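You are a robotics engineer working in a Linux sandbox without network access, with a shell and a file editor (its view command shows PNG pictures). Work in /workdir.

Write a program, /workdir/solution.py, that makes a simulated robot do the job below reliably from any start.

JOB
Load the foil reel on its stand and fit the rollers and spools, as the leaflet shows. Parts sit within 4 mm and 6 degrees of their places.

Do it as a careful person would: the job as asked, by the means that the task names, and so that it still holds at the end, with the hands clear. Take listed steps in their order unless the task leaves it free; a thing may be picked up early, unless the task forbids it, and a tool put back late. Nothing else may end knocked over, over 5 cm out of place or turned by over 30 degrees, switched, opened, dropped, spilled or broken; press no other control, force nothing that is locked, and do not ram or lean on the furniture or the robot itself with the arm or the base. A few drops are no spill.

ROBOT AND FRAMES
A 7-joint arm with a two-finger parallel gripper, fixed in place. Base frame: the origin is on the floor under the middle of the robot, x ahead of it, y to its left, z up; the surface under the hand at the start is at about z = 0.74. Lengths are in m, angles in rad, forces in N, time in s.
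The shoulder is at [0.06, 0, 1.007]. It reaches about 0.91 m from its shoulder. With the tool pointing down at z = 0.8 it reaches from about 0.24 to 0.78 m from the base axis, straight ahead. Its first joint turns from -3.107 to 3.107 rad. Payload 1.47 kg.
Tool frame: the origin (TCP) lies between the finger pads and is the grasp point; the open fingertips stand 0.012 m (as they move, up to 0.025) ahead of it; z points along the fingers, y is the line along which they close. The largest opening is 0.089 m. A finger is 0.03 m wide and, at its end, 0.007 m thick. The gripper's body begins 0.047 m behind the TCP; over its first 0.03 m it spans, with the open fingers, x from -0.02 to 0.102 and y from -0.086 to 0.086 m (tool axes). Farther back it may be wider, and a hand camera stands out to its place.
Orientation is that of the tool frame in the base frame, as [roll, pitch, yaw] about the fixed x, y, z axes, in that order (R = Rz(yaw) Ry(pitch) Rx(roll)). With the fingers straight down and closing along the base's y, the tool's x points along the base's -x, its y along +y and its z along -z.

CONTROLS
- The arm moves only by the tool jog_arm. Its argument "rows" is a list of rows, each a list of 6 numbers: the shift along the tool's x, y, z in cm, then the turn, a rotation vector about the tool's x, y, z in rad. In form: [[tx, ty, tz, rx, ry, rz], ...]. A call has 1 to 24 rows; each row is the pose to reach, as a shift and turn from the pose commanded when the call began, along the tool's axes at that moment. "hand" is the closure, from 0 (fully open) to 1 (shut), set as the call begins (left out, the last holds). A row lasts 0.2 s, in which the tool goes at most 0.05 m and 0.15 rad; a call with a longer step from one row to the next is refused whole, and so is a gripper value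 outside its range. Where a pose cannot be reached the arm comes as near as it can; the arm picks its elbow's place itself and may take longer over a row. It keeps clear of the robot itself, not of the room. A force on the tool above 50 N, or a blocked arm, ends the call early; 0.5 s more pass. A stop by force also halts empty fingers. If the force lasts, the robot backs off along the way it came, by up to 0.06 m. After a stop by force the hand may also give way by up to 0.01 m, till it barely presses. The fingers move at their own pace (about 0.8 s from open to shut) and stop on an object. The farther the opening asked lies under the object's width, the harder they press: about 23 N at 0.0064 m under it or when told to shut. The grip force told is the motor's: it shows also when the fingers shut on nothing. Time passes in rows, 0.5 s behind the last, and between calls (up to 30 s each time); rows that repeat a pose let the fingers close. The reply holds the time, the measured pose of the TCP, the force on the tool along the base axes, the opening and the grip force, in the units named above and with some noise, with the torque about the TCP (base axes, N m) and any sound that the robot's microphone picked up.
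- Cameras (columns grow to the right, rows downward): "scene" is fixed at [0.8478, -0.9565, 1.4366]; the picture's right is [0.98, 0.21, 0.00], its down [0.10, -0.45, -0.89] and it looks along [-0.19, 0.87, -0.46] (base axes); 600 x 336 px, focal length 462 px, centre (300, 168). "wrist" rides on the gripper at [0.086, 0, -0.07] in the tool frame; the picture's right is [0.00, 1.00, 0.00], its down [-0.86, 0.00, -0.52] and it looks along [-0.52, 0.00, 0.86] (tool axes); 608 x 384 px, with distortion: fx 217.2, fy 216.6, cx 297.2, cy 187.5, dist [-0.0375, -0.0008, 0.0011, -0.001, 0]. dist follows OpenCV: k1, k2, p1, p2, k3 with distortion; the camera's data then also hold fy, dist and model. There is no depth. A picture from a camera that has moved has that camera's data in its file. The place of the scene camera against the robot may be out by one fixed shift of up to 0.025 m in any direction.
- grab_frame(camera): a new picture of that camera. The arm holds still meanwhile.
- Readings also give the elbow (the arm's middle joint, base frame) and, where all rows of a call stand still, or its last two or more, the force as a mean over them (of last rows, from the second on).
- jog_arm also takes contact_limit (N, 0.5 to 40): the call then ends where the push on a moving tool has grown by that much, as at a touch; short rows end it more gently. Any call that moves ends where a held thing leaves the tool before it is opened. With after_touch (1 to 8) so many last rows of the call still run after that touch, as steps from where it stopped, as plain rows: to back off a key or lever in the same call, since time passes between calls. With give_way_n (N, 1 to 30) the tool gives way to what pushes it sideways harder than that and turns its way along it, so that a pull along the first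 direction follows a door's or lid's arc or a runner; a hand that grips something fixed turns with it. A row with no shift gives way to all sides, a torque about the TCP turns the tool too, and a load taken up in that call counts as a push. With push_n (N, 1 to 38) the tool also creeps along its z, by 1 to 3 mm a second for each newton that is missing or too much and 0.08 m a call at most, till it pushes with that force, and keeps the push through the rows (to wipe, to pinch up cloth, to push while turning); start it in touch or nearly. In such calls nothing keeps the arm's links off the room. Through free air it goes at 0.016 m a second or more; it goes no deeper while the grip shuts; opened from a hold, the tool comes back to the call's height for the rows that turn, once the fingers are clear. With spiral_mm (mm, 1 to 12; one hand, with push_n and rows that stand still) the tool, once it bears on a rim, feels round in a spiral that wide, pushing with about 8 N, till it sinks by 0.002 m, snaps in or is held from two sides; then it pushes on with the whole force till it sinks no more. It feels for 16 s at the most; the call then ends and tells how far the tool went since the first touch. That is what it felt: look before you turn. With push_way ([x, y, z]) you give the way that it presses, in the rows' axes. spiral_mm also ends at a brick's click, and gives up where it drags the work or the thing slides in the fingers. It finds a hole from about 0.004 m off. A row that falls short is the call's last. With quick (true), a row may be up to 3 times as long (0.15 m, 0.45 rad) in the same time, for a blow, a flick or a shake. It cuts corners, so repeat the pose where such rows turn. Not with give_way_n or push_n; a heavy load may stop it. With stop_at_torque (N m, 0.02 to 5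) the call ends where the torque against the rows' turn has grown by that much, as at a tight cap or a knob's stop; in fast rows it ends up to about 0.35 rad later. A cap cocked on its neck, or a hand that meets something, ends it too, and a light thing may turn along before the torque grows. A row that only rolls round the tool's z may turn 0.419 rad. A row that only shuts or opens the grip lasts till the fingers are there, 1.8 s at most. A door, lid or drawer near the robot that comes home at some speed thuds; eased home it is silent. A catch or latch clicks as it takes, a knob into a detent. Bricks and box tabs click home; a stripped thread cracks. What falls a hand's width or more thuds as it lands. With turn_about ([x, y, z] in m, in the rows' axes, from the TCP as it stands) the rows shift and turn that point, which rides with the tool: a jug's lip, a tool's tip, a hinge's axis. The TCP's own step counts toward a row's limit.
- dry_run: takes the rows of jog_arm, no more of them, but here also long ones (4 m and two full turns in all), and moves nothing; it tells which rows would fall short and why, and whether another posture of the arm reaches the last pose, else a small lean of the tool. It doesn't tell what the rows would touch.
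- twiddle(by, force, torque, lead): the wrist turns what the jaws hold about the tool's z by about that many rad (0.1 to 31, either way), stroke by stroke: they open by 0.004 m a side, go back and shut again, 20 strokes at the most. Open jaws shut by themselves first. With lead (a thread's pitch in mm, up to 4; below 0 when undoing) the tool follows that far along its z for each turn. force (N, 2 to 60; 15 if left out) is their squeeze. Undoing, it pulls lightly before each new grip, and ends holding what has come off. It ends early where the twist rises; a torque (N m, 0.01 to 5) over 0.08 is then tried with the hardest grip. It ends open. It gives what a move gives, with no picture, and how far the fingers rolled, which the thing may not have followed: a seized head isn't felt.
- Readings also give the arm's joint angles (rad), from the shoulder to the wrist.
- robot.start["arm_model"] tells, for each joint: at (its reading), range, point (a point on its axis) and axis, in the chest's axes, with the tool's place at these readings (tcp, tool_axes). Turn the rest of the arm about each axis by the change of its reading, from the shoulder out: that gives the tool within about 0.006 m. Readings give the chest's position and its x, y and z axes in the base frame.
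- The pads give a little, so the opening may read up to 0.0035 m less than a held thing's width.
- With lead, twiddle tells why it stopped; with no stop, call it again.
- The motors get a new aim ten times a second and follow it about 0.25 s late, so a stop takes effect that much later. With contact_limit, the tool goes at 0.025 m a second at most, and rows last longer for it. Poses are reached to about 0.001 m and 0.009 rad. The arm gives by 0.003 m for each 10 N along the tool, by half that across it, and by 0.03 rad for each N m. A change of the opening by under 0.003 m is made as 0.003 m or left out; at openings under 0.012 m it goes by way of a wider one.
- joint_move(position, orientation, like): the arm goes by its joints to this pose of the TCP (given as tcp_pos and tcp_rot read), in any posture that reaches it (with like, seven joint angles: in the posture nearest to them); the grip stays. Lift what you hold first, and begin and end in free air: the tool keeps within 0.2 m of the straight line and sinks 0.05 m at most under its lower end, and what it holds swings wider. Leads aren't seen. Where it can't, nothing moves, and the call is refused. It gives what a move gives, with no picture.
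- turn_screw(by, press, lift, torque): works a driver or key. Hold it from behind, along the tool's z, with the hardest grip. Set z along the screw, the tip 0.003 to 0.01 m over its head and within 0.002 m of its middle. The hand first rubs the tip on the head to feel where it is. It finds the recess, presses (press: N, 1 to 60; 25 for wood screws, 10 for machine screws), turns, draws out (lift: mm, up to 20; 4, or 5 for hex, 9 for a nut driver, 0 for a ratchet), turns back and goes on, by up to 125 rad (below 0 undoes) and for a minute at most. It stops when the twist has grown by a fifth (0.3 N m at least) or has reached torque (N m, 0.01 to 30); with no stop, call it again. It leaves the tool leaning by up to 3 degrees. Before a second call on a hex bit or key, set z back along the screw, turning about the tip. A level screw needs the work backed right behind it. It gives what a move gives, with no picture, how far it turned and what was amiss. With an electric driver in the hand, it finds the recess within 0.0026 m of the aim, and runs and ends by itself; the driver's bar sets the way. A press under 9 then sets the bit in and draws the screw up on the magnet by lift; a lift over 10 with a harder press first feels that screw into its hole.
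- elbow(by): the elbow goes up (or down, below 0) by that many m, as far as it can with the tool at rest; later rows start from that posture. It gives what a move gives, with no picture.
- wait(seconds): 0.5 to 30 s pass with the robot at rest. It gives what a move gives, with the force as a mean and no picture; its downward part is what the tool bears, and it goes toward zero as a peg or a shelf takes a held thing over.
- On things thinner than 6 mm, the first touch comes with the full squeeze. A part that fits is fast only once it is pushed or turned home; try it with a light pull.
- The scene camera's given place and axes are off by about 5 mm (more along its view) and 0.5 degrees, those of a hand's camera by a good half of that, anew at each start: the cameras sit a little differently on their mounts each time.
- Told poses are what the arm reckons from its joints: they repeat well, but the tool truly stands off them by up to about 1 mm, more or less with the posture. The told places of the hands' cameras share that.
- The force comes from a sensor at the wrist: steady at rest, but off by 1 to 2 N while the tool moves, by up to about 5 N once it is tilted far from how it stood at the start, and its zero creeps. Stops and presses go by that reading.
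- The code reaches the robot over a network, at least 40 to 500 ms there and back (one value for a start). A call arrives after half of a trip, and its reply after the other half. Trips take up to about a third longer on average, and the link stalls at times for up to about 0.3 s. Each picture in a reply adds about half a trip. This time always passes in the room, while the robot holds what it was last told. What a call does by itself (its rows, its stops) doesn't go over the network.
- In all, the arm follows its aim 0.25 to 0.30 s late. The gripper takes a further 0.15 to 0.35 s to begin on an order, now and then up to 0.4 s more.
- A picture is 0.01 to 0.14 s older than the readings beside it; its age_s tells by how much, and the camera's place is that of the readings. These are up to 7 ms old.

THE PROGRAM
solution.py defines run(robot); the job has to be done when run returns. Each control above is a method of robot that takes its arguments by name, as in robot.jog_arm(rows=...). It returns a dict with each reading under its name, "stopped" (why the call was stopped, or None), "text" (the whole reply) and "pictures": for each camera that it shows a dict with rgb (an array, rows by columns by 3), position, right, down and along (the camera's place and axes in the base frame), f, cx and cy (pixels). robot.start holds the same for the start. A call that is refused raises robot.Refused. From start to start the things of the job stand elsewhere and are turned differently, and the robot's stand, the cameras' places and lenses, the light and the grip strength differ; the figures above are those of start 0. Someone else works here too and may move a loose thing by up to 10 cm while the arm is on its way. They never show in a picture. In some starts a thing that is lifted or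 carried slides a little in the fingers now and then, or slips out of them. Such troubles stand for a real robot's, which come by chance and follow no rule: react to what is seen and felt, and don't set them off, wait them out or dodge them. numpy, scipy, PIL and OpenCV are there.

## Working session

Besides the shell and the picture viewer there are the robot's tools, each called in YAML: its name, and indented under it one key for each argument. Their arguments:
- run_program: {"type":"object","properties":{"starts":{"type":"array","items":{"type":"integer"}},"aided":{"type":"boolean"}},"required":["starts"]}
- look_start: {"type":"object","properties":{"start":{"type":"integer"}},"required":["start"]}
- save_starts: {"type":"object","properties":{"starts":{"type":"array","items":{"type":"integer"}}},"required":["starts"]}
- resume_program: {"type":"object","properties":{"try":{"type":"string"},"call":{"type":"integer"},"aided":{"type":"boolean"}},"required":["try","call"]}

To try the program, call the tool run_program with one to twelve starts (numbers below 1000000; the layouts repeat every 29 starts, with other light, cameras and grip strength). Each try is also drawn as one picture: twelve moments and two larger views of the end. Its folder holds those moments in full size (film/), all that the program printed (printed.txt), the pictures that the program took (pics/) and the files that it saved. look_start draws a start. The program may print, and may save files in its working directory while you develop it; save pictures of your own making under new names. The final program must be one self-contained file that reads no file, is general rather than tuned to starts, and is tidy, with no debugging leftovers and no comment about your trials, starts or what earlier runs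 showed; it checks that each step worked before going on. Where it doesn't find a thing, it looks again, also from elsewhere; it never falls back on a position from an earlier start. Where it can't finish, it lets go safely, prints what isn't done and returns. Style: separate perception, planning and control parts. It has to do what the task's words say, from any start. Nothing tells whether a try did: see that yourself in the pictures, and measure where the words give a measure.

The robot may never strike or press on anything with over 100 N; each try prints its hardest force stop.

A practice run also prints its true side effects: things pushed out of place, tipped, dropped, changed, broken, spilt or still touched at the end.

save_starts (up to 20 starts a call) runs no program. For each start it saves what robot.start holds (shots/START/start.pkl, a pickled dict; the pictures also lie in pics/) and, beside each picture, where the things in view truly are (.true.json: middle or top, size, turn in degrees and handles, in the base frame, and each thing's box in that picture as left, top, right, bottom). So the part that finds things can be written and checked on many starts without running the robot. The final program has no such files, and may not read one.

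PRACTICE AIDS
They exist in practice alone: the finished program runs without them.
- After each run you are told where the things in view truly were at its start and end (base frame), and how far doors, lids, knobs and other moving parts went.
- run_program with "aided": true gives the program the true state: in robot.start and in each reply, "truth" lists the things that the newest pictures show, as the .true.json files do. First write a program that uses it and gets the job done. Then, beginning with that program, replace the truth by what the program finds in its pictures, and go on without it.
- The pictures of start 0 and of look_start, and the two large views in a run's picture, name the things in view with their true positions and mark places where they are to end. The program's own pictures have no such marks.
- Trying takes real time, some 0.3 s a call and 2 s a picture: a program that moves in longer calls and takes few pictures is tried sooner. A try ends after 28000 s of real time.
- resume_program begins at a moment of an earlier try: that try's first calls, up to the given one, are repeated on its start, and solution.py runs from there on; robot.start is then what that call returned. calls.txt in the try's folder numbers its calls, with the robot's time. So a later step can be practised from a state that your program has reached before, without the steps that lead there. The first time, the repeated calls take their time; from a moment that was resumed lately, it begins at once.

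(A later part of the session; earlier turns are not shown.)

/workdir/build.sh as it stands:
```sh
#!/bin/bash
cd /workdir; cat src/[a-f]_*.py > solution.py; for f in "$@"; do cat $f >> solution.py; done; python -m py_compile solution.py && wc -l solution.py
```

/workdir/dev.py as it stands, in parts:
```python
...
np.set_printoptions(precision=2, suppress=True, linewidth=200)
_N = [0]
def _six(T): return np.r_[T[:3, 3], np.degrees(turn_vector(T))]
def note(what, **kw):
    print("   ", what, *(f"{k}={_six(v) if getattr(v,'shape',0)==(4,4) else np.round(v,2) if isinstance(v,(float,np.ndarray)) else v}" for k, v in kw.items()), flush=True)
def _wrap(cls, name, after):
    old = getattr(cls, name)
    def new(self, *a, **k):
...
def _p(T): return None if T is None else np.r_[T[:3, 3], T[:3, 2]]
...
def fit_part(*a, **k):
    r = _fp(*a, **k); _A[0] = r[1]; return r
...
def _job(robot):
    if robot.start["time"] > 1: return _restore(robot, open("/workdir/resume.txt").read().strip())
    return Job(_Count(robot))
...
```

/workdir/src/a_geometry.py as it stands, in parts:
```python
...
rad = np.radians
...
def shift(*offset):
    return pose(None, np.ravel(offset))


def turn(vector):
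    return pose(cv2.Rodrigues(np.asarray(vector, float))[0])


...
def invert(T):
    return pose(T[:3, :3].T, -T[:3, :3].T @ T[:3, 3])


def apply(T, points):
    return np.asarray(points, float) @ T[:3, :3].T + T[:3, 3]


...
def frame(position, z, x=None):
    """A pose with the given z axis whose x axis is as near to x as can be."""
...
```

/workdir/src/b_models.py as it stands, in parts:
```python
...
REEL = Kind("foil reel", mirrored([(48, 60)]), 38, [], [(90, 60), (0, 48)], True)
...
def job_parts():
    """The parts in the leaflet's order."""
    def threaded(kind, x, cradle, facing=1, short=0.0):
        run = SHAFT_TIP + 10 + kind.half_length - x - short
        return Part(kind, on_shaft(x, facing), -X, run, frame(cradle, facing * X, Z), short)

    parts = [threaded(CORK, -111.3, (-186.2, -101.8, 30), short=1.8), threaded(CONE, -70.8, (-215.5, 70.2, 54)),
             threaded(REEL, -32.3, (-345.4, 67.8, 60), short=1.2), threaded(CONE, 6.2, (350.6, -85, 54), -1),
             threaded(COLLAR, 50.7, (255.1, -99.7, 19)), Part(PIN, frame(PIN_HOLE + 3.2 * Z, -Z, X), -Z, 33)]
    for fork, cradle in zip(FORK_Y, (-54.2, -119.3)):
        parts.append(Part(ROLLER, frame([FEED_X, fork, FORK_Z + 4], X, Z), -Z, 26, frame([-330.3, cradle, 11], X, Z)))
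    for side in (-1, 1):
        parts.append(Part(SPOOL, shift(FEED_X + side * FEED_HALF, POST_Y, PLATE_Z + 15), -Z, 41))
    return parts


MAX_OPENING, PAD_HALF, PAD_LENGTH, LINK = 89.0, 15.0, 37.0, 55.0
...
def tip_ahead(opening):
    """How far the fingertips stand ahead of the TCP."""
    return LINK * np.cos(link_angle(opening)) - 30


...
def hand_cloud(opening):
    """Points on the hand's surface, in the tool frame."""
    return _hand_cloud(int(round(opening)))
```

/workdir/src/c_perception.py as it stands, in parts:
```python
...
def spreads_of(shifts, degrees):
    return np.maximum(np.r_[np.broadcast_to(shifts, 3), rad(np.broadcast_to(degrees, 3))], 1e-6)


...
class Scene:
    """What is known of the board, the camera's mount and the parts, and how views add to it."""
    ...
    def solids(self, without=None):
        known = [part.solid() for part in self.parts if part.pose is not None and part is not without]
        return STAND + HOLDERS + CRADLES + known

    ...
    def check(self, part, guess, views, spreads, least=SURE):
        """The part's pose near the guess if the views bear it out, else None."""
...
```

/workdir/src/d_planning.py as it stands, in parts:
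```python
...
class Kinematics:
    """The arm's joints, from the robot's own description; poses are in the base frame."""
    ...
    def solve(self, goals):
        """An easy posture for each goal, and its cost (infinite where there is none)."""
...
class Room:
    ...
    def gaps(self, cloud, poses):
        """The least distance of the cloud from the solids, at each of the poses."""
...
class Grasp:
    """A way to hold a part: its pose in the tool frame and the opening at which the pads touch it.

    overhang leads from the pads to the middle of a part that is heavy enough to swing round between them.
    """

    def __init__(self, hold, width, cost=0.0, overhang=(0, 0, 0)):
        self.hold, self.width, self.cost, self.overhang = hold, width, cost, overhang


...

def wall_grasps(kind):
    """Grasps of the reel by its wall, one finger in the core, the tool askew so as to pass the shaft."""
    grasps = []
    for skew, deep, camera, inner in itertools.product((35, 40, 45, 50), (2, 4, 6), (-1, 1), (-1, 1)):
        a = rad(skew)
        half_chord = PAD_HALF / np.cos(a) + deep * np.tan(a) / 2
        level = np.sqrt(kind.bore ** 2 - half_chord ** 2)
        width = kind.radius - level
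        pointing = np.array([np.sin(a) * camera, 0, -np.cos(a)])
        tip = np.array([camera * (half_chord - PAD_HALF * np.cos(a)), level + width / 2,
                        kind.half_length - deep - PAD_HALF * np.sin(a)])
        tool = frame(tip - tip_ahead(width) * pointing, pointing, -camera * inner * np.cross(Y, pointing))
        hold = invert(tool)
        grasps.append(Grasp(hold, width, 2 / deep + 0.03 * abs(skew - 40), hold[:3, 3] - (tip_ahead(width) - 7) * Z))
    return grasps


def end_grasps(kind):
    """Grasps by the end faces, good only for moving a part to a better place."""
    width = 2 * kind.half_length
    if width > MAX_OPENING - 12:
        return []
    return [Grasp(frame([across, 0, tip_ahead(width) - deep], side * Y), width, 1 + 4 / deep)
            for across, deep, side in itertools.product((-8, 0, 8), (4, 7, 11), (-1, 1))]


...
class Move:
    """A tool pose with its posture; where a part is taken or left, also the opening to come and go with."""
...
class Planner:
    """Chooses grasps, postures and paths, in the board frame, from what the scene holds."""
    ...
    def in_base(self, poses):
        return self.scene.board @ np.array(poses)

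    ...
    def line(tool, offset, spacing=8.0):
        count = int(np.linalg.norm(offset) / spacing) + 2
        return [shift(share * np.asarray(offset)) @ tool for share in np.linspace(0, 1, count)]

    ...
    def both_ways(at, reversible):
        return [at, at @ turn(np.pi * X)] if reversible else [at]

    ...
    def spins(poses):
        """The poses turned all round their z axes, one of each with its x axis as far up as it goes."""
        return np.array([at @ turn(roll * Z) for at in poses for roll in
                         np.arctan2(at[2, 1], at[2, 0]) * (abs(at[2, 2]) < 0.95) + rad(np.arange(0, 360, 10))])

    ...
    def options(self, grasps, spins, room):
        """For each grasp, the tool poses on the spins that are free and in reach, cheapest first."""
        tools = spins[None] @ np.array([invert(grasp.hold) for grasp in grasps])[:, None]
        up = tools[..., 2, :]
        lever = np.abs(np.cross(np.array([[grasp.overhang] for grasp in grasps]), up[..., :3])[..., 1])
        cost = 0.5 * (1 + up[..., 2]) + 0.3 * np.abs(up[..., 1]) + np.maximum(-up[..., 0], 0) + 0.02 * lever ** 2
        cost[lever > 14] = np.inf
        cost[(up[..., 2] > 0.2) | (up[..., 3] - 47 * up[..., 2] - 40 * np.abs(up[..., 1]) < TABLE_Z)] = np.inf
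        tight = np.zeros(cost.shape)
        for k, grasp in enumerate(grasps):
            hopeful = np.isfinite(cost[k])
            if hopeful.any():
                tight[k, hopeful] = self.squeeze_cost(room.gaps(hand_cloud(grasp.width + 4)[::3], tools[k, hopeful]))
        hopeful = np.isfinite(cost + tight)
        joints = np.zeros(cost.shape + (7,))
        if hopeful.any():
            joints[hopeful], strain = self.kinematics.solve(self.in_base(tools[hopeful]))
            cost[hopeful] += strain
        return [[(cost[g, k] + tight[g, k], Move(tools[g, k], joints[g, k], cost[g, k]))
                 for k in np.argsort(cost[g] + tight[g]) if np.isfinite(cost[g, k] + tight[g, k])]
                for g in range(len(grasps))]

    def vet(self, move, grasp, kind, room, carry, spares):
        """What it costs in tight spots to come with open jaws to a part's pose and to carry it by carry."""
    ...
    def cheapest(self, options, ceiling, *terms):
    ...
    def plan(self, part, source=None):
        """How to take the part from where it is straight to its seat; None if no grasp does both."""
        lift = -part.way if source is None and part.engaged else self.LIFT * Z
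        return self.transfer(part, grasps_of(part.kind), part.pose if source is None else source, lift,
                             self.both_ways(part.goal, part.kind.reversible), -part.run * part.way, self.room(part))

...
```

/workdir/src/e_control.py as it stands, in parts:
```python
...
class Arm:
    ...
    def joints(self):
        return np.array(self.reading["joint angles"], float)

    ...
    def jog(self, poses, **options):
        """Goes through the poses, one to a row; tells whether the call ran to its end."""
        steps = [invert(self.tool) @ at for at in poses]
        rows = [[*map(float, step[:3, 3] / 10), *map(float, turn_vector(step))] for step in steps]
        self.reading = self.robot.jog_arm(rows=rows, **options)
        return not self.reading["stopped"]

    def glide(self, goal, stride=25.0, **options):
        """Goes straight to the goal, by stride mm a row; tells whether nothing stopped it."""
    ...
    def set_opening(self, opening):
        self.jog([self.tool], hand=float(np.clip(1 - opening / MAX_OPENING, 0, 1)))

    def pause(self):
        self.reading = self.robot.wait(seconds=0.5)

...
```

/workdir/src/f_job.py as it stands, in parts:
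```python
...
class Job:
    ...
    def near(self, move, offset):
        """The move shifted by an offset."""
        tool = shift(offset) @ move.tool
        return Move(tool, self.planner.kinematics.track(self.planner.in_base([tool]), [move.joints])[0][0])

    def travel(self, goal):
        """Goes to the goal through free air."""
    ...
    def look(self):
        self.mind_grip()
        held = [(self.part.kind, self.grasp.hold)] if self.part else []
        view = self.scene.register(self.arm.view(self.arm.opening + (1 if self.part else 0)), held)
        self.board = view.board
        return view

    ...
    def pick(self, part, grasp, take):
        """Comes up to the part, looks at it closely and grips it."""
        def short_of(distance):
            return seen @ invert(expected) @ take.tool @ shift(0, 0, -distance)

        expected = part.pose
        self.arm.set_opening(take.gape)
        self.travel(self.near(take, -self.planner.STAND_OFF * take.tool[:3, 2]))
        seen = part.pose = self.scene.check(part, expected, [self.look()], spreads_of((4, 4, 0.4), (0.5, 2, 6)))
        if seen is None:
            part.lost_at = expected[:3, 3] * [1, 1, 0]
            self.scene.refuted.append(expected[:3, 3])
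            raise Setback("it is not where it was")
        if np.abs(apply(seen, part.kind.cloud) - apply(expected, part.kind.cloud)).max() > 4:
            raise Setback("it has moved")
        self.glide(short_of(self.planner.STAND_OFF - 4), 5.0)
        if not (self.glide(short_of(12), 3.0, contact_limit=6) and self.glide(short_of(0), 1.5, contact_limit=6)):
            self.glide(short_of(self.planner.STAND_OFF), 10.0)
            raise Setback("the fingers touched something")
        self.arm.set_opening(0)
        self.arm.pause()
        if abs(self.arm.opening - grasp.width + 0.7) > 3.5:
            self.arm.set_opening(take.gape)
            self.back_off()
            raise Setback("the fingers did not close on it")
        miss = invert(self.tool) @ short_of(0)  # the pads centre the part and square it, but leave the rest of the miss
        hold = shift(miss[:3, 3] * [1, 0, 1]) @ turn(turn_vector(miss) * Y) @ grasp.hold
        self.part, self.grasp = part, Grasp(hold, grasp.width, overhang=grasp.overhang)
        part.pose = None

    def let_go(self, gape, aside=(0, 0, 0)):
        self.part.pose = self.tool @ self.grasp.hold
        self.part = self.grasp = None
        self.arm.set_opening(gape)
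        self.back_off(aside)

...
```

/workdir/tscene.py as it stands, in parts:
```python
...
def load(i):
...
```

```bash
cd /workdir && python - <<'E'
import json
t=json.load(open('shots/0/pics/000_scene.true.json'))
for x in t['things']:
    if 'reel' in x['name']: print(x)
E
python - <<'E'
import re
s=open('/workdir/dev.py').read()
s=s.replace('_N = [0]\n','''_N = [0]
import builtins as _bi
def print(*a, flush=False, **k):
    with open("log.txt", "a") as f: _bi.print(*a, file=f, **k)
    if a and isinstance(a[0], str) and a[0][:1] not in " -=": _bi.print(*a, **k)
''',1)
open('/workdir/dev.py','w').write(s)
E
cat > ex4.py <<'E'

def corner(skew, h, extra=0):
    out = []; kind = REEL
    for camera, inner in itertools.product((-1, 1), (-1, 1)):
        a = rad(skew)
        c = h * (np.tan(a) + 1 / np.tan(a)) / 2
        x1 = h * np.tan(a) - c
        y0, y1 = np.sqrt(38 ** 2 - c ** 2), np.sqrt(38 ** 2 - x1 ** 2)
        tilt = np.arcsin((y1 - y0) / h) + rad(extra)
        if extra > 0: y0 = y1 - h * np.sin(tilt)
        width = (60 - y0) * np.cos(tilt)
        pointing = np.array([np.sin(a) * camera, 0, -np.cos(a)])
        tip = np.array([camera * (x1 + PAD_HALF * np.cos(a)), width / 2, PAD_HALF * np.sin(a) - h])
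        tool = shift(0, y0, 48) @ turn(tilt * X) @ frame(tip - tip_ahead(width) * pointing, pointing, -camera * inner * np.cross(Y, pointing))
        hold = invert(tool)
        out.append(Grasp(hold, width, 1, hold[:3, 3] - apply(hold, [0, 49, 48 - h])))
    return out
def truth(job):
    g = job.robot.grab_frame(camera="scene")
    t = [t for t in g["truth"] if "foil" in t["name"]]
    return [(x["centre"], x["yaw"], x["tilt"]) for x in t]
def run(robot):
    job = _job(robot); part = job.scene.parts[2]; P = job.planner
    for skew, h, extra in ((45, 14, 0), (50, 17, 0), (55, 12, 2), (45, 11, 3)):
        gs = corner(skew, h, extra)
        for g in gs: g.overhang = np.zeros(3)
        room = P.room(part); best = None
        for g in gs:
            for src in P.both_ways(part.pose, True):
                at = frame(src[:3, 3], src[:3, 2], np.cross(Z, src[:3, 2]))
                tool = at @ invert(g.hold); q, c = P.kinematics.solve(P.in_base([tool]))
                m = Move(tool, q[0]); c = c[0] + (P.vet(m, g, REEL, room, 25 * Z, P.TAKING) if np.isfinite(c[0]) else 0)
                if np.isfinite(c) and (best is None or c < best[0]): best = (c, g, m)
        print("TEST", skew, h, extra, best and (best[0], best[2].tool[:3, 2], best[2].tool[:3, 0]))
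        if best is None: continue
        _, grasp, take = best
        job.arm.set_opening(take.gape)
        job.travel(job.near(take, -P.STAND_OFF * take.tool[:3, 2]))
        seen = job.scene.check(part, part.pose, [job.look()], spreads_of((4, 4, 0.1), (0.5, 0.3, 6)))
        tool, part.pose = seen @ invert(part.pose) @ take.tool, seen
        job.glide(tool @ shift(0, 0, -38), 5.0)
        job.glide(tool, 3.0, contact_limit=6)
        job.arm.set_opening(0); job.arm.pause(); print("shut", job.arm.force, job.arm.opening, grasp.width, truth(job))
        job.part, job.grasp = part, grasp; at = job.tool; was, part.pose = part.pose, None
        job.glide(shift(12 * Z) @ at, 3)
        for k in range(3):
            job.arm.pause()
            v = job.look(); g = v.tool @ grasp.hold
            r, a = fit_part([v], REEL, g, frame(v.tool[:3, 3], Z, X), spreads_of(2, 8), job.scene.solids(), (12, 9, 6, 4, 3, 2, 1.5), 0)
            print("up", k, job.arm.force, round(job.arm.opening, 1), _p(r) - _p(g), round(a, 2), truth(job))
            if k == 0:
                job.arm.reading = robot.wait(seconds=20)
            if k == 1:
                B = job.board
                job.arm.jog([B @ shift(d) @ at for d in (55 * Z, 15 * Z, 55 * Z, 15 * Z, 25 * Z - 30 * Y, 25 * Z + 10 * Y, 25 * Z - 30 * Y, 25 * Z, 12 * Z)])
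        job.glide(shift(0.5 * Z) @ at, 1, contact_limit=5); job.let_go(take.gape); part.pose = was
E
echo /workdir/runs/012_start0/state073.pkl > resume.txt; ./build.sh dev.py ex4.py
```

```text
{'name': 'narrow foil reel', 'centre': [0.384, 0.49, 0.812], 'size': [0.12, 0.12, 0.096], 'yaw': 45.0, 'tilt': 90, 'foot_top_z': [0.749, 0.874], 'box': [237, 103, 279, 144]}
{'name': 'reel stand', 'centre': [0.573, 0.219, 0.816], 'size': [0.23, 0.244, 0.129], 'yaw': -45.0, 'tilt': 0, 'foot_top_z': [0.752, 0.881], 'box': [242, 123, 349, 208]}
{'name': 'reel parts board', 'centre': [0.58, 0.198, 0.759], 'size': [0.88, 0.35, 0.038], 'yaw': -45.0, 'tilt': 0, 'foot_top_z': [0.74, 0.778], 'box': [185, 132, 455, 300]}
1873 solution.py
```

resume_program:
  try: "012_start0"
  call: 73
  aided: true

```text
start 0: the program crashed; ended at 240 s after 21 calls; force stops 0; side effects: none; picture: runs/013_start0/film.png
truly, at the start (base frame, m): cork brake disc middle [0.376, 0.257, 0.782], turned 45.0 degrees; core cone middle [0.477, 0.4, 0.806], turned 100.0 degrees; core cone middle [0.767, -0.11, 0.806], turned 170.0 degrees; narrow foil reel middle [0.384, 0.49, 0.812], turned 45.0 degrees; brass collar middle [0.689, -0.053, 0.771], turned 45.0 degrees; lock pin middle [0.773, 0.085, 0.761], turned -154.0 degrees; guide roller middle [0.308, 0.393, 0.763], turned -135.0 degrees; edge spool middle [0.834, -0.145, 0.767], turned -116.0 degrees; guide roller middle [0.262, 0.347, 0.763], turned -135.0 degrees; edge spool middle [0.844, -0.052, 0.767], turned 24.0 degrees; reel stand middle [0.573, 0.219, 0.816], turned -45.0 degrees; reel parts board middle [0.58, 0.198, 0.759], turned -45.0 degrees
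truly, at the end (base frame, m): core cone middle [0.587, 0.304, 0.846], turned 45.0 degrees; core cone middle [0.766, -0.111, 0.806], turned -140.0 degrees; narrow foil reel middle [0.395, 0.48, 0.812], turned 41.0 degrees; brass collar middle [0.689, -0.053, 0.771], turned 45.0 degrees; lock pin middle [0.773, 0.086, 0.761], turned -154.0 degrees; edge spool middle [0.834, -0.145, 0.767], turned -116.0 degrees; edge spool middle [0.844, -0.052, 0.767], turned 24.0 degrees; reel stand middle [0.573, 0.219, 0.816], turned -45.0 degrees; reel parts board middle [0.58, 0.198, 0.759], turned -45.0 degrees; green tray middle [0.274, 0.829, 0.76], turned -45.0 degrees
TEST 45 14 0 None
TEST 50 17 0 None
TEST 55 12 2 (np.float64(0.4543772536979052), array([-0.56,  0.82,  0.11]), array([-0.8 , -0.57,  0.16]))
shut [-0.3  1.4  0.4] 23.0 24.13694712920934 [([0.384, 0.49, 0.812], 45.0, 90)]
up 0 [ 0.8  0.6 -4.4] 23.0 [ 0.39  0.38 -0.75 -0.    0.   -0.  ] 0.73 [([0.384, 0.49, 0.824], 46.0, 90)]
up 1 [ 0.7  0.4 -4.2] 23.0 [ 0.41  0.46 -0.82 -0.   -0.    0.  ] 0.72 [([0.384, 0.49, 0.824], 43.0, 90)]
Traceback (most recent call last):
  File "solution.py", line 1865, in run
    v = job.look(); g = v.tool @ grasp.hold
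  File "solution.py", line 1450, in look
    self.mind_grip()
    ~~~~~~~~~~~~~~^^
  File "solution.py", line 1418, in mind_grip
    raise Setback("it slipped out of the fingers")
<run_path>.Setback: it slipped out of the fingers
```

```bash
cd /workdir && tail -8 runs/013_start0/log.txt | cut -c1-200; tail -12 runs/013_start0/calls.txt; sed -n 80,90p runs/012_start0/calls.txt; sed -n 18,28p runs/012_start4/calls.txt
```

```text
shut [-0.3  1.4  0.4] 23.0 24.13694712920934 [([0.384, 0.49, 0.812], 45.0, 90)]
  view 15 t=213
    register d=[ 0.   -0.01 -0.    0.   -0.    0.  ]
up 0 [ 0.8  0.6 -4.4] 23.0 [ 0.39  0.38 -0.75 -0.    0.   -0.  ] 0.73 [([0.384, 0.49, 0.824], 46.0, 90)]
  view 16 t=236
    register d=[ 0.   -0.02 -0.01  0.   -0.    0.  ]
up 1 [ 0.7  0.4 -4.2] 23.0 [ 0.41  0.46 -0.82 -0.   -0.    0.  ] 0.72 [([0.384, 0.49, 0.824], 43.0, 90)]
    STOP stopped in row 6: the held thing left the tool; the commanded pose is  [0.8, 0.9, 0.5]
83 209.8 s wait
84 210.0 s grab_frame
85 212.0 s jog_arm
86 213.2 s wait
87 213.5 s grab_frame
88 214.0 s grab_frame
89 234.9 s wait
90 236.2 s wait
91 236.4 s grab_frame
92 236.9 s grab_frame
93 238.9 s jog_arm
94 240.2 s wait
80 202.7 s jog_arm
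81 205.3 s jog_arm
82 207.7 s jog_arm
83 209.7 s jog_arm
84 211.0 s wait
85 213.0 s jog_arm
86 215.5 s jog_arm
87 216.8 s wait
88 220.0 s joint_move
89 222.7 s joint_move
90 222.9 s grab_frame
18 40.6 s jog_arm
19 43.0 s jog_arm
20 45.3 s jog_arm
21 47.3 s jog_arm
22 48.4 s wait
23 50.2 s jog_arm
24 51.5 s jog_arm
25 53.8 s joint_move
26 54.9 s wait
27 57.5 s joint_move
28 57.6 s grab_frame
```

```bash
cd /workdir && cat > lp.py <<'E'
import numpy as np
from scipy.optimize import linprog
from scipy.spatial.transform import Rotation as Ro
rad=np.radians
def unit(v): v=np.array(v,float); return v/np.linalg.norm(v)
# frame: x lateral, y up, z toward hand, face at z=0, com (0,0,-48)
def contacts(s,h,tilt=None,tol=0.35):
    a=rad(s); d0=np.array([np.sin(a),0,-np.cos(a)]); l0=np.array([np.cos(a),0,np.sin(a)])
    def build(t):
        R=Ro.from_rotvec([t,0,0]).as_matrix(); d,l,n=R@d0,R@l0,R@[0,1,0]
        P1=R@np.array([0,0,-h]); C=P1+(-d)*(h/np.cos(a))
        if h<=30*np.sin(a): B=P1+l*h/np.sin(a); eB=l
        else: B=P1+30*l; eB=None
        off=-(C[0]+B[0])/2
        if eB is None:
            from scipy.optimize import brentq
            off=brentq(lambda o:(np.sqrt(max(38**2-(C[0]+o)**2,0))-C[1])-(np.sqrt(max(38**2-(B[0]+o)**2,0))-B[1]),off-8,off+8)
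        pts=[p+[off,0,0] for p in (P1,C,B)]
        room=[np.sqrt(38**2-p[0]**2)-p[1] for p in pts]
        return d,l,n,pts,room,eB
    if tilt is None:
        from scipy.optimize import brentq
        tilt=np.degrees(brentq(lambda t:build(t)[4][0]-build(t)[4][1],0,0.7))
    d,l,n,pts,room,eB=build(rad(tilt)); y=min(room); inner=[]
    for p,r,e in zip(pts,room,(None,d,eB)):
        if r-y<tol:
            p=p+[0,y,0]; radial=unit([p[0],p[1],0])
            if e is None: nn=radial
            else:
                nn=unit(np.cross(e,np.cross([0,0,1],radial))); nn*=np.sign(nn@radial)
            inner.append((p,nn))
    outer=[(np.array([0,60,0.]),-n)]
    if tilt<0.5:
        P1=pts[0]; outer.append((np.array([0,60,P1[2]+abs(P1[0])*(np.tan(a) if P1[0]<0 else 1/np.tan(a))]),-n))
    return inner,outer,n,tilt,(60-y)*n[1]
def margin(c,way,mu,F=23,W=4.7):
    inner,outer,n,_,_=c; cols=[]; g=[]
    for k,(p,nn) in enumerate(inner+outer):
        u=unit(np.cross(nn,[0.3,0.1,1])); v=np.cross(nn,u)
        for b in np.arange(12)*np.pi/6:
            f=nn+mu*(np.cos(b)*u+np.sin(b)*v); cols.append(np.r_[f,np.cross(p-[0,0,-48],f)]); g.append(f@n*(1 if k<len(inner) else -1)/2)
    A=np.vstack([np.array(cols).T,g]); A=np.column_stack([A,np.r_[W*np.array(way,float),0,0,0,0]])
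    r=linprog(np.r_[np.zeros(len(cols)),-1],A_eq=A,b_eq=[0,W,0,0,0,0,F],bounds=[(0,None)]*len(cols)+[(-3,9)])
    return r.x[-1] if r.status==0 else np.nan
def minmu(c):
    for mu in np.arange(0.02,1,0.02):
        if margin(c,[0,-1,0],mu)>0 and margin(c,[0,1,0],mu)>0: return mu
    return np.nan
if __name__=='__main__':
  for s,h,t in [(40,23.3,0),(50,27,0),(35,23.2,0),(25,27,0),(15,28,0)]+[(s,h,None) for s in (55,45,35) for h in (12,15,18,21,24,28)]+[(25,h,None) for h in (18,24,30)]:
    c=contacts(s,h,t)
    print(s,h,'tilt %.1f width %.1f n=%d minmu %.2f'%(c[3],c[4],len(c[0]),minmu(c)),np.round([margin(c,w,0.6) for w in ([0,-1,0],[0,1,0],[1,0,0],[-1,0,0],[0,0,1],[0,0,-1])],2))
E
python lp.py
```

```text
40 23.3 tilt 0.0 width 28.5 n=2 minmu 0.32 [0.66 4.41 0.86 3.06 1.17 2.95]
50 27 tilt 0.0 width 32.0 n=2 minmu 0.46 [0.81 3.41 0.7  6.09 1.63 1.47]
35 23.2 tilt 0.0 width 27.9 n=2 minmu 0.28 [0.76 4.2  0.87 2.85 1.31 2.89]
25 27 tilt 0.0 width 27.6 n=2 minmu 0.28 [1.28 4.61 0.91 3.61 1.75 2.97]
15 28 tilt 0.0 width 26.7 n=2 minmu 0.26 [1.64 4.83 0.94 3.86 1.8  3.03]
55 12 tilt 9.4 width 23.9 n=3 minmu 0.20 [1.13 1.63 0.65 1.18 1.48 1.41]
55 15 tilt 12.0 width 25.0 n=3 minmu 0.26 [1.37 1.46 0.79 1.59 1.89 1.24]
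55 18 tilt 14.8 width 26.3 n=3 minmu 0.34 [1.61 1.24 0.84 2.16 2.26 1.02]
55 21 tilt 18.0 width 27.8 n=3 minmu 0.44 [1.83 0.94 0.58 2.82 2.63 0.74]
55 24 tilt 21.6 width 29.6 n=3 minmu 0.54 [2.03 0.57 0.23 3.47 2.99 0.31]
55 28 tilt 25.8 width 32.2 n=3 minmu 0.74 [ 2.23 -0.88 -0.37  8.58  3.46 -0.52]
45 12 tilt 9.3 width 23.6 n=3 minmu 0.10 [1.28 1.88 0.83 0.82 1.61 1.68]
45 15 tilt 11.9 width 24.5 n=3 minmu 0.14 [1.61 1.85 1.06 1.06 1.97 1.64]
45 18 tilt 14.6 width 25.7 n=3 minmu 0.20 [1.97 1.81 1.36 1.36 2.35 1.6 ]
45 21 tilt 17.5 width 27.0 n=3 minmu 0.24 [2.33 1.76 1.67 1.67 2.77 1.55]
45 24 tilt 19.3 width 28.3 n=3 minmu 0.28 [2.74 1.51 1.21 2.86 3.14 1.29]
45 28 tilt 21.6 width 30.1 n=3 minmu 0.42 [3.36 0.79 0.68 4.31 3.83 0.62]
35 12 tilt 9.4 width 23.9 n=3 minmu 0.20 [1.11 1.62 1.18 0.65 1.51 1.4 ]
35 15 tilt 12.0 width 25.0 n=3 minmu 0.26 [1.37 1.45 1.59 0.79 1.86 1.23]
35 18 tilt 14.3 width 26.1 n=3 minmu 0.16 [1.64 2.22 1.56 1.42 2.18 2.07]
35 21 tilt 15.3 width 27.0 n=3 minmu 0.14 [2.07 1.99 1.59 1.91 2.53 1.8 ]
35 24 tilt 16.3 width 28.0 n=3 minmu 0.18 [2.54 1.66 1.55 2.51 2.85 1.44]
35 28 tilt 17.8 width 29.4 n=3 minmu 0.28 [3.21 1.04 1.32 3.3  3.36 0.84]
25 18 tilt 11.3 width 26.4 n=3 minmu 0.12 [1.58 2.07 1.96 1.6  2.13 1.89]
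25 24 tilt 12.4 width 27.8 n=3 minmu 0.16 [2.44 1.5  2.25 2.47 2.73 1.27]Traceback (most recent call last):
  File "/workdir/lp.py", line 51, in <module>
    c=contacts(s,h,t)
  File "/workdir/lp.py", line 23, in contacts
    tilt=np.degrees(brentq(lambda t:build(t)[4][0]-build(t)[4][1],0,0.7))
                    ~~~~~~^^^^^^^^^^^^^^^^^^^^^^^^^^^^^^^^^^^^^^^^^^^^^^
    r = _zeros._brentq(f, a, b, xtol, rtol, maxiter, args, full_output, disp)
    fx = f(x, *args)
  File "/workdir/lp.py", line 23, in <lambda>
    tilt=np.degrees(brentq(lambda t:build(t)[4][0]-build(t)[4][1],0,0.7))
                                    ~~~~~^^^
  File "/workdir/lp.py", line 17, in build
    off=brentq(lambda o:(np.sqrt(max(38**2-(C[0]+o)**2,0))-C[1])-(np.sqrt(max(38**2-(B[0]+o)**2,0))-B[1]),off-8,off+8)
    r = _zeros._brentq(f, a, b, xtol, rtol, maxiter, args, full_output, disp)
ValueError: f(a) and f(b) must have different signs
```

```bash
cd /workdir && python - <<'E'
s=open('src/d_planning.py').read()
a=s.index('def wall_grasps'); b=s.index('def end_grasps')
s=s[:a]+'''def wall_grasps(kind):
    """Grasps of the reel by its wall, with one corner of a pad in the core and the tool askew so as to pass the shaft.

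    The pads are tilted till that corner bears on the core too, and so the reel cannot droop.
    """
    grasps = []
    for (skew, deep, cost), camera, inner in itertools.product(
            ((35, 17, 0.2), (40, 19, 0), (45, 19, 0), (50, 18, 0.5), (55, 16, 1.5)), (-1, 1), (-1, 1)):
        a = rad(skew)
        half_chord = deep / np.sin(2 * a)
        corner = deep * np.tan(a) - half_chord
        level = np.sqrt(kind.bore ** 2 - half_chord ** 2)
        tilt = np.arcsin((np.sqrt(kind.bore ** 2 - corner ** 2) - level) / deep)
        width = (kind.radius - level) * np.cos(tilt)
        pointing = np.array([np.sin(a) * camera, 0, -np.cos(a)])
        tip = np.array([camera * (corner + PAD_HALF * np.cos(a)), width / 2, PAD_HALF * np.sin(a) - deep])
        hold = invert(shift(0, level, kind.half_length) @ turn(tilt * X)
                      @ frame(tip - tip_ahead(width) * pointing, pointing, -camera * inner * np.cross(Y, pointing)))
        grasps.append(Grasp(hold, width, cost, hold[:3, 1]))
    return grasps


'''+s[b:]
s=s.replace('''    overhang leads from the pads to the middle of a part that is heavy enough to swing round between them.
    """

    def __init__(self, hold, width, cost=0.0, overhang=(0, 0, 0)):
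        self.hold, self.width, self.cost, self.overhang = hold, width, cost, overhang''','''    top is the way in the tool frame that had best point up, for a part heavy enough to swing round between the pads.
    """

    def __init__(self, hold, width, cost=0.0, top=(0, 0, 0)):
        self.hold, self.width, self.cost, self.top = hold, width, cost, top''')
s=s.replace('''        lever = np.abs(np.cross(np.array([[grasp.overhang] for grasp in grasps]), up[..., :3])[..., 1])
        cost = 0.5 * (1 + up[..., 2]) + 0.3 * np.abs(up[..., 1]) + np.maximum(-up[..., 0], 0) + 0.02 * lever ** 2
        cost[lever > 14] = np.inf
''','''        heel = np.linalg.norm(np.cross(np.array([[grasp.top] for grasp in grasps]), up[..., :3]), axis=-1)
        cost = 0.5 * (1 + up[..., 2]) + 0.3 * np.abs(up[..., 1]) + np.maximum(-up[..., 0], 0) + 6 * heel ** 2
''')
open('src/d_planning.py','w').write(s)
s=open('src/f_job.py').read()
s=s.replace("overhang=grasp.overhang","top=grasp.top")
open('src/f_job.py','w').write(s)
E
cat > tre.py <<'E'
from tscene import *
def desc(m): 
    z=m.tool[:3,2]; x=m.tool[:3,0]
    return f"z{z.round(2).tolist()} x{x.round(1).tolist()} q{m.joints[[1,3,4,5,6]].round(1).tolist()} c{m.cost:.1f} g{m.gape:.0f}"
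for i in map(int,sys.argv[1:]):
    st,ts,th=load(i); sc=Scene(); sc.board=ts.board; sc.parts=ts.parts
    P=Planner(Kinematics(st),sc)
    for p in sc.parts[:2]: p.pose=p.seat
    r=P.plan(sc.parts[2])
    if r is None: print(i,'NONE'); continue
    g,a,b=r
    print(i,f'G{g.cost:.1f} w{g.width:.1f} top{(a.tool[:3,:3]@g.top).round(2)}{(b.tool[:3,:3]@g.top).round(2)} |',desc(a),'|',desc(b),flush=True)
E
export OMP_NUM_THREADS=1 OPENBLAS_NUM_THREADS=1; python tre.py 0 1 2 3 4 6 7 9 16 17 18 19 21 24
```

```text
0 G0.6 w25.8 top[0.   0.34 0.94][-0.   -0.5  -0.87] | z[0.62, 0.78, -0.11] x[0.7, -0.5, 0.4] q[0.7, 1.9, -1.7, 1.4, -2.5] c1.6 g42 | z[-0.62, 0.58, -0.52] x[-0.7, -0.7, 0.2] q[0.8, 1.6, 1.2, 1.2, 2.6] c3.1 g30
1 G0.6 w25.8 top[0.   0.34 0.94][-0.   -0.64 -0.77] | z[0.62, 0.78, -0.11] x[-0.7, 0.5, -0.4] q[1.3, 0.9, -1.6, 1.4, 0.1] c1.9 g42 | z[-0.62, 0.48, -0.62] x[0.7, 0.6, -0.3] q[0.8, 1.6, 1.2, 0.9, -0.2] c4.2 g30
2 G1.7 w25.4 top[0. 0. 1.][0.   0.34 0.94] | z[-0.56, 0.82, 0.13] x[-0.8, -0.6, 0.2] q[0.5, 2.5, 2.3, 1.6, 1.8] c1.3 g41 | z[-0.56, 0.81, -0.16] x[-0.8, -0.5, 0.4] q[0.6, 1.9, 1.6, 1.4, 2.6] c2.2 g29
3 G0.6 w25.8 top[0.   0.34 0.94][-0.   -0.5  -0.87] | z[0.62, 0.78, -0.11] x[0.7, -0.5, 0.4] q[1.0, 1.3, -1.4, 1.6, -2.8] c1.8 g42 | z[-0.62, 0.58, -0.52] x[-0.7, -0.7, 0.2] q[0.4, 2.3, 1.6, 0.9, 2.4] c3.2 g32
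4 G0.6 w25.8 top[-0.    0.17  0.98][-0.    0.34  0.94] | z[-0.62, 0.78, 0.03] x[-0.7, -0.6, 0.3] q[0.5, 2.5, 2.3, 1.5, 2.0] c1.5 g42 | z[-0.62, 0.78, -0.11] x[-0.7, -0.5, 0.4] q[0.6, 1.9, 1.6, 1.4, 2.6] c2.5 g30
6 G0.6 w25.8 top[-0.    0.17  0.98][-0.    0.34  0.94] | z[-0.62, 0.78, 0.03] x[-0.7, -0.6, 0.3] q[0.6, 2.3, 2.5, 1.4, 2.1] c2.0 g42 | z[-0.62, 0.78, -0.11] x[-0.7, -0.5, 0.4] q[0.6, 1.9, 1.7, 1.3, 2.6] c2.6 g30
7 G0.6 w25.8 top[-0.    0.17  0.98][-0.    0.34  0.94] | z[-0.62, 0.78, 0.03] x[-0.7, -0.6, 0.3] q[0.6, 2.1, 2.5, 1.3, 2.1] c1.9 g42 | z[-0.62, 0.78, -0.11] x[-0.7, -0.5, 0.4] q[0.7, 1.7, 1.8, 1.3, 2.7] c2.6 g30
9 G0.6 w25.8 top[-0.    0.17  0.98][-0.    0.34  0.94] | z[-0.62, 0.78, 0.03] x[-0.7, -0.6, 0.3] q[0.5, 2.5, 2.5, 1.4, 2.0] c2.0 g42 | z[-0.62, 0.78, -0.11] x[-0.7, -0.5, 0.4] q[0.5, 2.1, 1.7, 1.4, 2.5] c2.6 g30
16 G0.6 w25.8 top[0.   0.34 0.94][-0.   -0.5  -0.87] | z[0.62, 0.78, -0.11] x[0.7, -0.5, 0.4] q[0.8, 1.7, -1.6, 1.4, -2.6] c1.6 g42 | z[-0.62, 0.58, -0.52] x[-0.7, -0.7, 0.2] q[0.7, 1.8, 1.3, 1.1, 2.5] c3.1 g30
17 G0.6 w25.8 top[0.   0.34 0.94][-0.   -0.5  -0.87] | z[0.62, 0.78, -0.11] x[0.7, -0.5, 0.4] q[1.0, 1.4, -1.5, 1.5, -2.8] c1.8 g42 | z[-0.62, 0.58, -0.52] x[-0.7, -0.7, 0.2] q[0.5, 2.0, 1.5, 1.0, 2.5] c3.1 g30
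18 G0.2 w26.1 top[0.   0.34 0.94][-0.   -0.5  -0.87] | z[0.68, 0.73, -0.06] x[0.7, -0.6, 0.4] q[1.0, 1.4, -1.4, 1.6, -2.7] c1.8 g42 | z[-0.68, 0.52, -0.52] x[-0.7, -0.7, 0.2] q[0.5, 2.1, 1.3, 1.1, 2.4] c3.5 g32
19 G0.6 w25.8 top[0.   0.34 0.94][-0.   -0.5  -0.87] | z[0.62, 0.78, -0.11] x[0.7, -0.5, 0.4] q[1.1, 1.2, -1.5, 1.4, -2.9] c2.0 g42 | z[-0.62, 0.58, -0.52] x[-0.7, -0.7, 0.2] q[0.6, 1.8, 1.4, 1.0, 2.6] c3.1 g30
21 G1.7 w25.4 top[0. 0. 1.][0.   0.34 0.94] | z[-0.56, 0.82, 0.13] x[0.8, 0.6, -0.2] q[0.8, 2.0, 2.5, 1.4, -1.1] c2.1 g41 | z[-0.56, 0.81, -0.16] x[0.8, 0.5, -0.4] q[0.9, 1.5, 1.7, 1.2, -0.4] c2.6 g29
24 G0.6 w25.8 top[0.   0.34 0.94][-0.   -0.5  -0.87] | z[0.62, 0.78, -0.11] x[0.7, -0.5, 0.4] q[0.9, 1.6, -1.7, 1.4, -2.7] c1.6 g42 | z[-0.62, 0.58, -0.52] x[-0.7, -0.7, 0.2] q[0.8, 1.6, 1.3, 1.1, 2.6] c3.1 g30
```

```bash
cd /workdir && python - <<'E'
s=open('src/d_planning.py').read()
s=s.replace('''        heel = np.linalg.norm(np.cross(np.array([[grasp.top] for grasp in grasps]), up[..., :3]), axis=-1)
        cost = 0.5 * (1 + up[..., 2]) + 0.3 * np.abs(up[..., 1]) + np.maximum(-up[..., 0], 0) + 6 * heel ** 2
''','''        tops = np.array([[grasp.top] for grasp in grasps])
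        heel = np.sum(tops * (tops - up[..., :3]), -1)
        cost = 0.5 * (1 + up[..., 2]) + 0.3 * np.abs(up[..., 1]) + np.maximum(-up[..., 0], 0) + 6 * heel
''')
open('src/d_planning.py','w').write(s)
E
export OMP_NUM_THREADS=1 OPENBLAS_NUM_THREADS=1; python tre.py 0 1 3 4 16 18 19 21 24
cat > t2.py <<'E'
from tscene import *
st,ts,th=load(4); sc=Scene(); sc.board=ts.board; sc.parts=ts.parts
P=Planner(Kinematics(st),sc)
for p in sc.parts[:2]: p.pose=p.seat
p=sc.parts[2]; room=P.room(p)
for g in wall_grasps(REEL):
    out=[]
    for clock in (0,10,20,30,40,50):
        at=frame(p.goal[:3,3],X,np.cross(Z,X)); tool=shift(p.goal[:3,3])@turn(-rad(clock)*X)@shift(-p.goal[:3,3])@at@invert(g.hold)
        if tool[1,2]<0: break
        out.append([round(float(min(room.gaps(hand_cloud(g.width+w),P.line(tool,d)))),1) for w,d in ((0,100*X),(4,-42*tool[:3,2]))])
    if out: print(round(g.width,1),g.cost,out)
E
python t2.py
```

```text
0 G1.7 w25.4 top[0. 0. 1.][0.   0.34 0.94] | z[-0.56, 0.82, 0.13] x[0.8, 0.6, -0.2] q[0.6, 2.3, 2.3, 1.6, -1.2] c1.5 g41 | z[-0.56, 0.81, -0.16] x[0.8, 0.5, -0.4] q[0.7, 1.7, 1.6, 1.3, -0.5] c2.3 g29
1 G1.7 w25.4 top[0.   0.64 0.77][0.   0.34 0.94] | z[-0.56, 0.71, -0.43] x[-0.8, -0.3, 0.5] q[1.0, 1.6, -1.0, -0.7, -0.4] c2.2 g41 | z[-0.56, 0.81, -0.16] x[-0.8, -0.5, 0.4] q[0.7, 1.7, 1.9, 1.1, 2.6] c2.0 g29
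3 G0.6 w25.8 top[-0.    0.64  0.77][-0.    0.34  0.94] | z[-0.62, 0.69, -0.37] x[-0.7, -0.4, 0.6] q[0.7, 2.2, -0.6, -1.0, -0.8] c2.4 g42 | z[-0.62, 0.78, -0.11] x[-0.7, -0.5, 0.4] q[0.4, 2.3, 1.9, 1.3, 2.4] c2.3 g30
4 G0.6 w25.8 top[-0.    0.17  0.98][-0.    0.34  0.94] | z[-0.62, 0.78, 0.03] x[-0.7, -0.6, 0.3] q[0.5, 2.5, 2.3, 1.5, 2.0] c1.4 g42 | z[-0.62, 0.78, -0.11] x[-0.7, -0.5, 0.4] q[0.6, 1.9, 1.6, 1.4, 2.6] c2.2 g30
16 G1.7 w25.4 top[0. 0. 1.][0.   0.34 0.94] | z[-0.56, 0.82, 0.13] x[-0.8, -0.6, 0.2] q[0.6, 2.3, 2.5, 1.5, 1.9] c1.8 g41 | z[-0.56, 0.81, -0.16] x[-0.8, -0.5, 0.4] q[0.6, 1.9, 1.7, 1.3, 2.6] c1.9 g29
18 G0.6 w25.8 top[-0.    0.64  0.77][-0.    0.34  0.94] | z[-0.62, 0.69, -0.37] x[-0.7, -0.4, 0.6] q[0.7, 2.3, -0.7, -1.1, -0.8] c2.4 g42 | z[-0.62, 0.78, -0.11] x[-0.7, -0.5, 0.4] q[0.5, 2.2, 1.8, 1.3, 2.5] c2.2 g30
19 G0.6 w25.8 top[-0.    0.64  0.77][-0.    0.34  0.94] | z[-0.62, 0.69, -0.37] x[-0.7, -0.4, 0.6] q[0.9, 1.8, -0.9, -0.9, -0.6] c2.2 g42 | z[-0.62, 0.78, -0.11] x[-0.7, -0.5, 0.4] q[0.7, 1.8, 1.8, 1.2, 2.6] c2.2 g30
21 G1.7 w25.4 top[0. 0. 1.][0.   0.34 0.94] | z[-0.56, 0.82, 0.13] x[0.8, 0.6, -0.2] q[0.8, 2.0, 2.5, 1.4, -1.1] c2.1 g41 | z[-0.56, 0.81, -0.16] x[0.8, 0.5, -0.4] q[0.9, 1.5, 1.7, 1.2, -0.4] c2.3 g29
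24 G1.7 w25.4 top[0. 0. 1.][0.   0.34 0.94] | z[-0.56, 0.82, 0.13] x[0.8, 0.6, -0.2] q[0.7, 2.2, 2.5, 1.5, -1.2] c2.0 g41 | z[-0.56, 0.81, -0.16] x[0.8, 0.5, -0.4] q[0.7, 1.7, 1.7, 1.2, -0.5] c2.3 g29
25.8 0.2 [[0.1, -0.6], [0.1, -0.6], [0.1, -0.7], [0.1, -0.7], [0.0, -0.8], [0.0, -2.0]]
25.8 0.2 [[0.1, -0.6], [0.1, -0.6], [0.1, -0.7], [0.1, -0.7], [0.0, -0.8], [0.0, -2.0]]
26.3 0 [[1.3, 0.4], [1.2, 0.4], [1.3, 0.4], [1.3, 0.4], [1.1, 0.4], [1.3, 0.3]]
26.3 0 [[1.3, 0.4], [1.2, 0.4], [1.3, 0.4], [1.3, 0.4], [1.1, 0.4], [1.3, 0.3]]
26.1 0 [[2.2, 1.4], [2.3, 1.4], [2.3, 1.4], [2.3, 1.4], [2.2, 1.4], [2.3, 1.3]]
26.1 0 [[2.2, 1.4], [2.3, 1.4], [2.3, 1.4], [2.3, 1.4], [2.2, 1.4], [2.3, 1.3]]
25.8 0.5 [[3.5, 2.7], [3.6, 2.7], [3.5, 2.8], [3.6, 2.7], [3.5, 2.7], [3.6, 2.7]]
25.8 0.5 [[3.5, 2.7], [3.6, 2.7], [3.5, 2.8], [3.6, 2.7], [3.5, 2.7], [3.6, 2.7]]
25.4 1.5 [[5.7, 4.1], [5.8, 4.1], [5.8, 4.1], [5.8, 4.1], [5.8, 4.1], [5.8, 4.1]]
25.4 1.5 [[5.7, 4.1], [5.8, 4.1], [5.8, 4.1], [5.8, 4.1], [5.8, 4.1], [5.8, 4.1]]
```

```bash
cd /workdir && sed -i 's/(50, 18, 0.5), (55, 16, 1.5))/(50, 18, 0.7), (55, 16, 2.5))/' src/d_planning.py && sed -i 's/threaded(REEL, -32.3, (-345.4, 67.8, 60), short=1.2)/threaded(REEL, -32.3, (-344.6, 66.8, 60), short=2.2)/' src/b_models.py && cat > ex4.py <<'E'

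def truth(job):
    g = job.robot.grab_frame(camera="scene")
    t = [t for t in g["truth"] if "foil" in t["name"]]
    return [(x["centre"], x["yaw"], x["tilt"]) for x in t]
def run(robot):
    job = _job(robot); part = job.scene.parts[2]; P = job.planner; allg = wall_grasps(REEL)
    for n in (2, 3, 4):
        gs = allg[4 * n:4 * n + 4]; room = P.room(part); best = None
        for g, opts in zip(gs, P.options(gs, P.spins(P.both_ways(part.pose, True)), room)):
            m = P.cheapest(opts, np.inf, g, REEL, room, 25 * Z, P.TAKING)
            if m and (best is None or m.cost < best[0]): best = (m.cost, g, m)
        print("TEST", n, best and (best[0], best[2].tool[:3, 2], best[2].tool[:3, :3] @ best[1].top))
        if best is None: continue
        _, grasp, take = best
        job.arm.set_opening(take.gape)
        job.travel(job.near(take, -P.STAND_OFF * take.tool[:3, 2]))
        seen = job.scene.check(part, part.pose, [job.look()], spreads_of((4, 4, 0.1), (0.5, 0.3, 6)))
        tool, part.pose = seen @ invert(part.pose) @ take.tool, seen
        job.glide(tool @ shift(0, 0, -38), 5.0)
        job.glide(tool, 3.0, contact_limit=6)
        job.arm.set_opening(0); job.arm.pause(); print("shut", job.arm.force, job.arm.opening, grasp.width, truth(job))
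        job.part, job.grasp = part, grasp; at = job.tool; was, part.pose = part.pose, None
        job.glide(shift(35 * Z) @ at, 4); B = job.board
        for k, ds in enumerate([(), (75 * Z, 35 * Z, 75 * Z, 35 * Z), [35 * Z + y * Y for y in (-25, 10, -25, 10, 0)], [35 * Z + y * X for y in (-25, 15, -25, 15, 0)]]):
            if ds: job.arm.jog([B @ shift(d) @ at for d in ds])
            job.arm.pause()
            v = job.look(); g = v.tool @ grasp.hold
            r, a = fit_part([v], REEL, g, frame(v.tool[:3, 3], Z, X), spreads_of(2, 8), job.scene.solids(), (12, 9, 6, 4, 3, 2, 1.5), 0)
            print("up", k, job.arm.force, round(job.arm.opening, 1), (_p(r) - _p(g))[:3], np.degrees(_p(r) - _p(g))[3:], round(a, 2), truth(job))
        job.glide(shift(8 * Z) @ at, 5); job.glide(shift(0.5 * Z) @ at, 1, contact_limit=5); job.let_go(take.gape); part.pose = was
E
./build.sh dev.py ex4.py
```

```text
1853 solution.py
```

resume_program:
  try: "012_start0"
  call: 73
  aided: true

```text
start 0: the program crashed; ended at 265 s after 55 calls; force stops 0; side effects: reel paper is still touched; picture: runs/014_start0/film.png
truly, at the start (base frame, m): cork brake disc middle [0.376, 0.257, 0.782], turned 45.0 degrees; core cone middle [0.477, 0.4, 0.806], turned 100.0 degrees; core cone middle [0.767, -0.11, 0.806], turned 170.0 degrees; narrow foil reel middle [0.384, 0.49, 0.812], turned 45.0 degrees; brass collar middle [0.689, -0.053, 0.771], turned 45.0 degrees; lock pin middle [0.773, 0.085, 0.761], turned -154.0 degrees; guide roller middle [0.308, 0.393, 0.763], turned -135.0 degrees; edge spool middle [0.834, -0.145, 0.767], turned -116.0 degrees; guide roller middle [0.262, 0.347, 0.763], turned -135.0 degrees; edge spool middle [0.844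, -0.052, 0.767], turned 24.0 degrees; reel stand middle [0.573, 0.219, 0.816], turned -45.0 degrees; reel parts board middle [0.58, 0.198, 0.759], turned -45.0 degrees
truly, at the end (base frame, m): core cone middle [0.587, 0.304, 0.846], turned 43.0 degrees; core cone middle [0.766, -0.111, 0.806], turned -140.0 degrees; narrow foil reel middle [0.399, 0.494, 0.826], turned -37.0 degrees; brass collar middle [0.689, -0.053, 0.771], turned 45.0 degrees; lock pin middle [0.773, 0.086, 0.761], turned -154.0 degrees; guide roller middle [0.308, 0.393, 0.763], turned -135.0 degrees; edge spool middle [0.834, -0.145, 0.767], turned -116.0 degrees; guide roller middle [0.262, 0.347, 0.763], turned -135.0 degrees; edge spool middle [0.844, -0.052, 0.767], turned 24.0 degrees; reel stand middle [0.573, 0.219, 0.816], turned -45.0 degrees; reel parts board middle [0.58, 0.198, 0.759], turned -45.0 degrees; blue work shorts middle [0.676, 0.774, 0.773], its own corners (two of the hem, then the upper outer ends) [[0.633, 0.744, 0.741], [0.72, 0.664, 0.741], [0.806, 0.731, 0.743], [0.72, 0.856, 0.743]], the middle of its top edge [0.743, 0.731, 0.741], 18% lying open; green tray middle [0.274, 0.829, 0.76], turned -45.0 degrees
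TEST 2 (np.float64(1.135278512135914), array([-0.68,  0.73,  0.06]), array([0.  , 0.17, 0.98]))
shut [ 2.2 -0.1  0.3] 24.6 26.100397983985815 [([0.384, 0.49, 0.812], 45.0, 90)]
up 0 [ 0.9  0.3 -4.1] 24.2 [ 0.76 -0.5   0.26] [-0.02 -1.13 -0.56] 0.47 [([0.383, 0.489, 0.848], -34.0, 90)]
up 1 [ 0.9  0.5 -3.9] 23.8 [-0.64 -0.74  1.31] [-0.04 -1.29 -1.8 ] 0.48 [([0.383, 0.49, 0.847], 106.0, 90)]
up 2 [ 0.7  0.4 -4.3] 23.8 [-0.81 -0.67  1.41] [-0.04 -1.39 -1.83] 0.48 [([0.383, 0.49, 0.847], 107.0, 90)]
up 3 [ 1.2  0.5 -4.2] 23.8 [-0.6  -0.22  1.6 ] [-0.04 -1.3  -1.9 ] 0.46 [([0.383, 0.491, 0.848], 134.0, 90)]
TEST 3 (np.float64(1.1843161231900088), array([-0.62,  0.78,  0.03]), array([0.  , 0.17, 0.98]))
shut [2.7 1.  3.3] 24.6 25.817203035886003 [([0.386, 0.492, 0.812], -137.0, 90)]
up 0 [ 0.7  1.  -4.8] 24.6 [-0.81  2.26 -0.41] [-0.04 -0.77  0.15] 0.73 [([0.386, 0.492, 0.846], -132.0, 90)]
up 1 [ 0.7  0.5 -4.5] 24.6 [-0.49  2.4  -0.9 ] [-0.04 -0.77  0.36] 0.75 [([0.385, 0.492, 0.847], -133.0, 90)]
up 2 [ 0.6  0.8 -4.7] 24.6 [-0.64  2.44 -0.94] [-0.04 -0.81  0.26] 0.76 [([0.387, 0.492, 0.847], -133.0, 90)]
Traceback (most recent call last):
  File "solution.py", line 1850, in run
    v = job.look(); g = v.tool @ grasp.hold
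  File "solution.py", line 1455, in look
    self.mind_grip()
    ~~~~~~~~~~~~~~^^
  File "solution.py", line 1423, in mind_grip
    raise Setback("it slipped out of the fingers")
<run_path>.Setback: it slipped out of the fingers
```

```bash
cd /workdir && tail -2 runs/014_start0/log.txt | cut -c1-200; sed -i 's/for n in (2, 3, 4):/for n in (3, 4, 3):/' ex4.py; ./build.sh dev.py ex4.py
```

```text
up 2 [ 0.6  0.8 -4.7] 24.6 [-0.64  2.44 -0.94] [-0.04 -0.81  0.26] 0.76 [([0.387, 0.492, 0.847], -133.0, 90)]
    STOP stopped in row 5: the held thing left the tool; the commanded pose is  [1.7, -0.4, 1.6]
1853 solution.py
```

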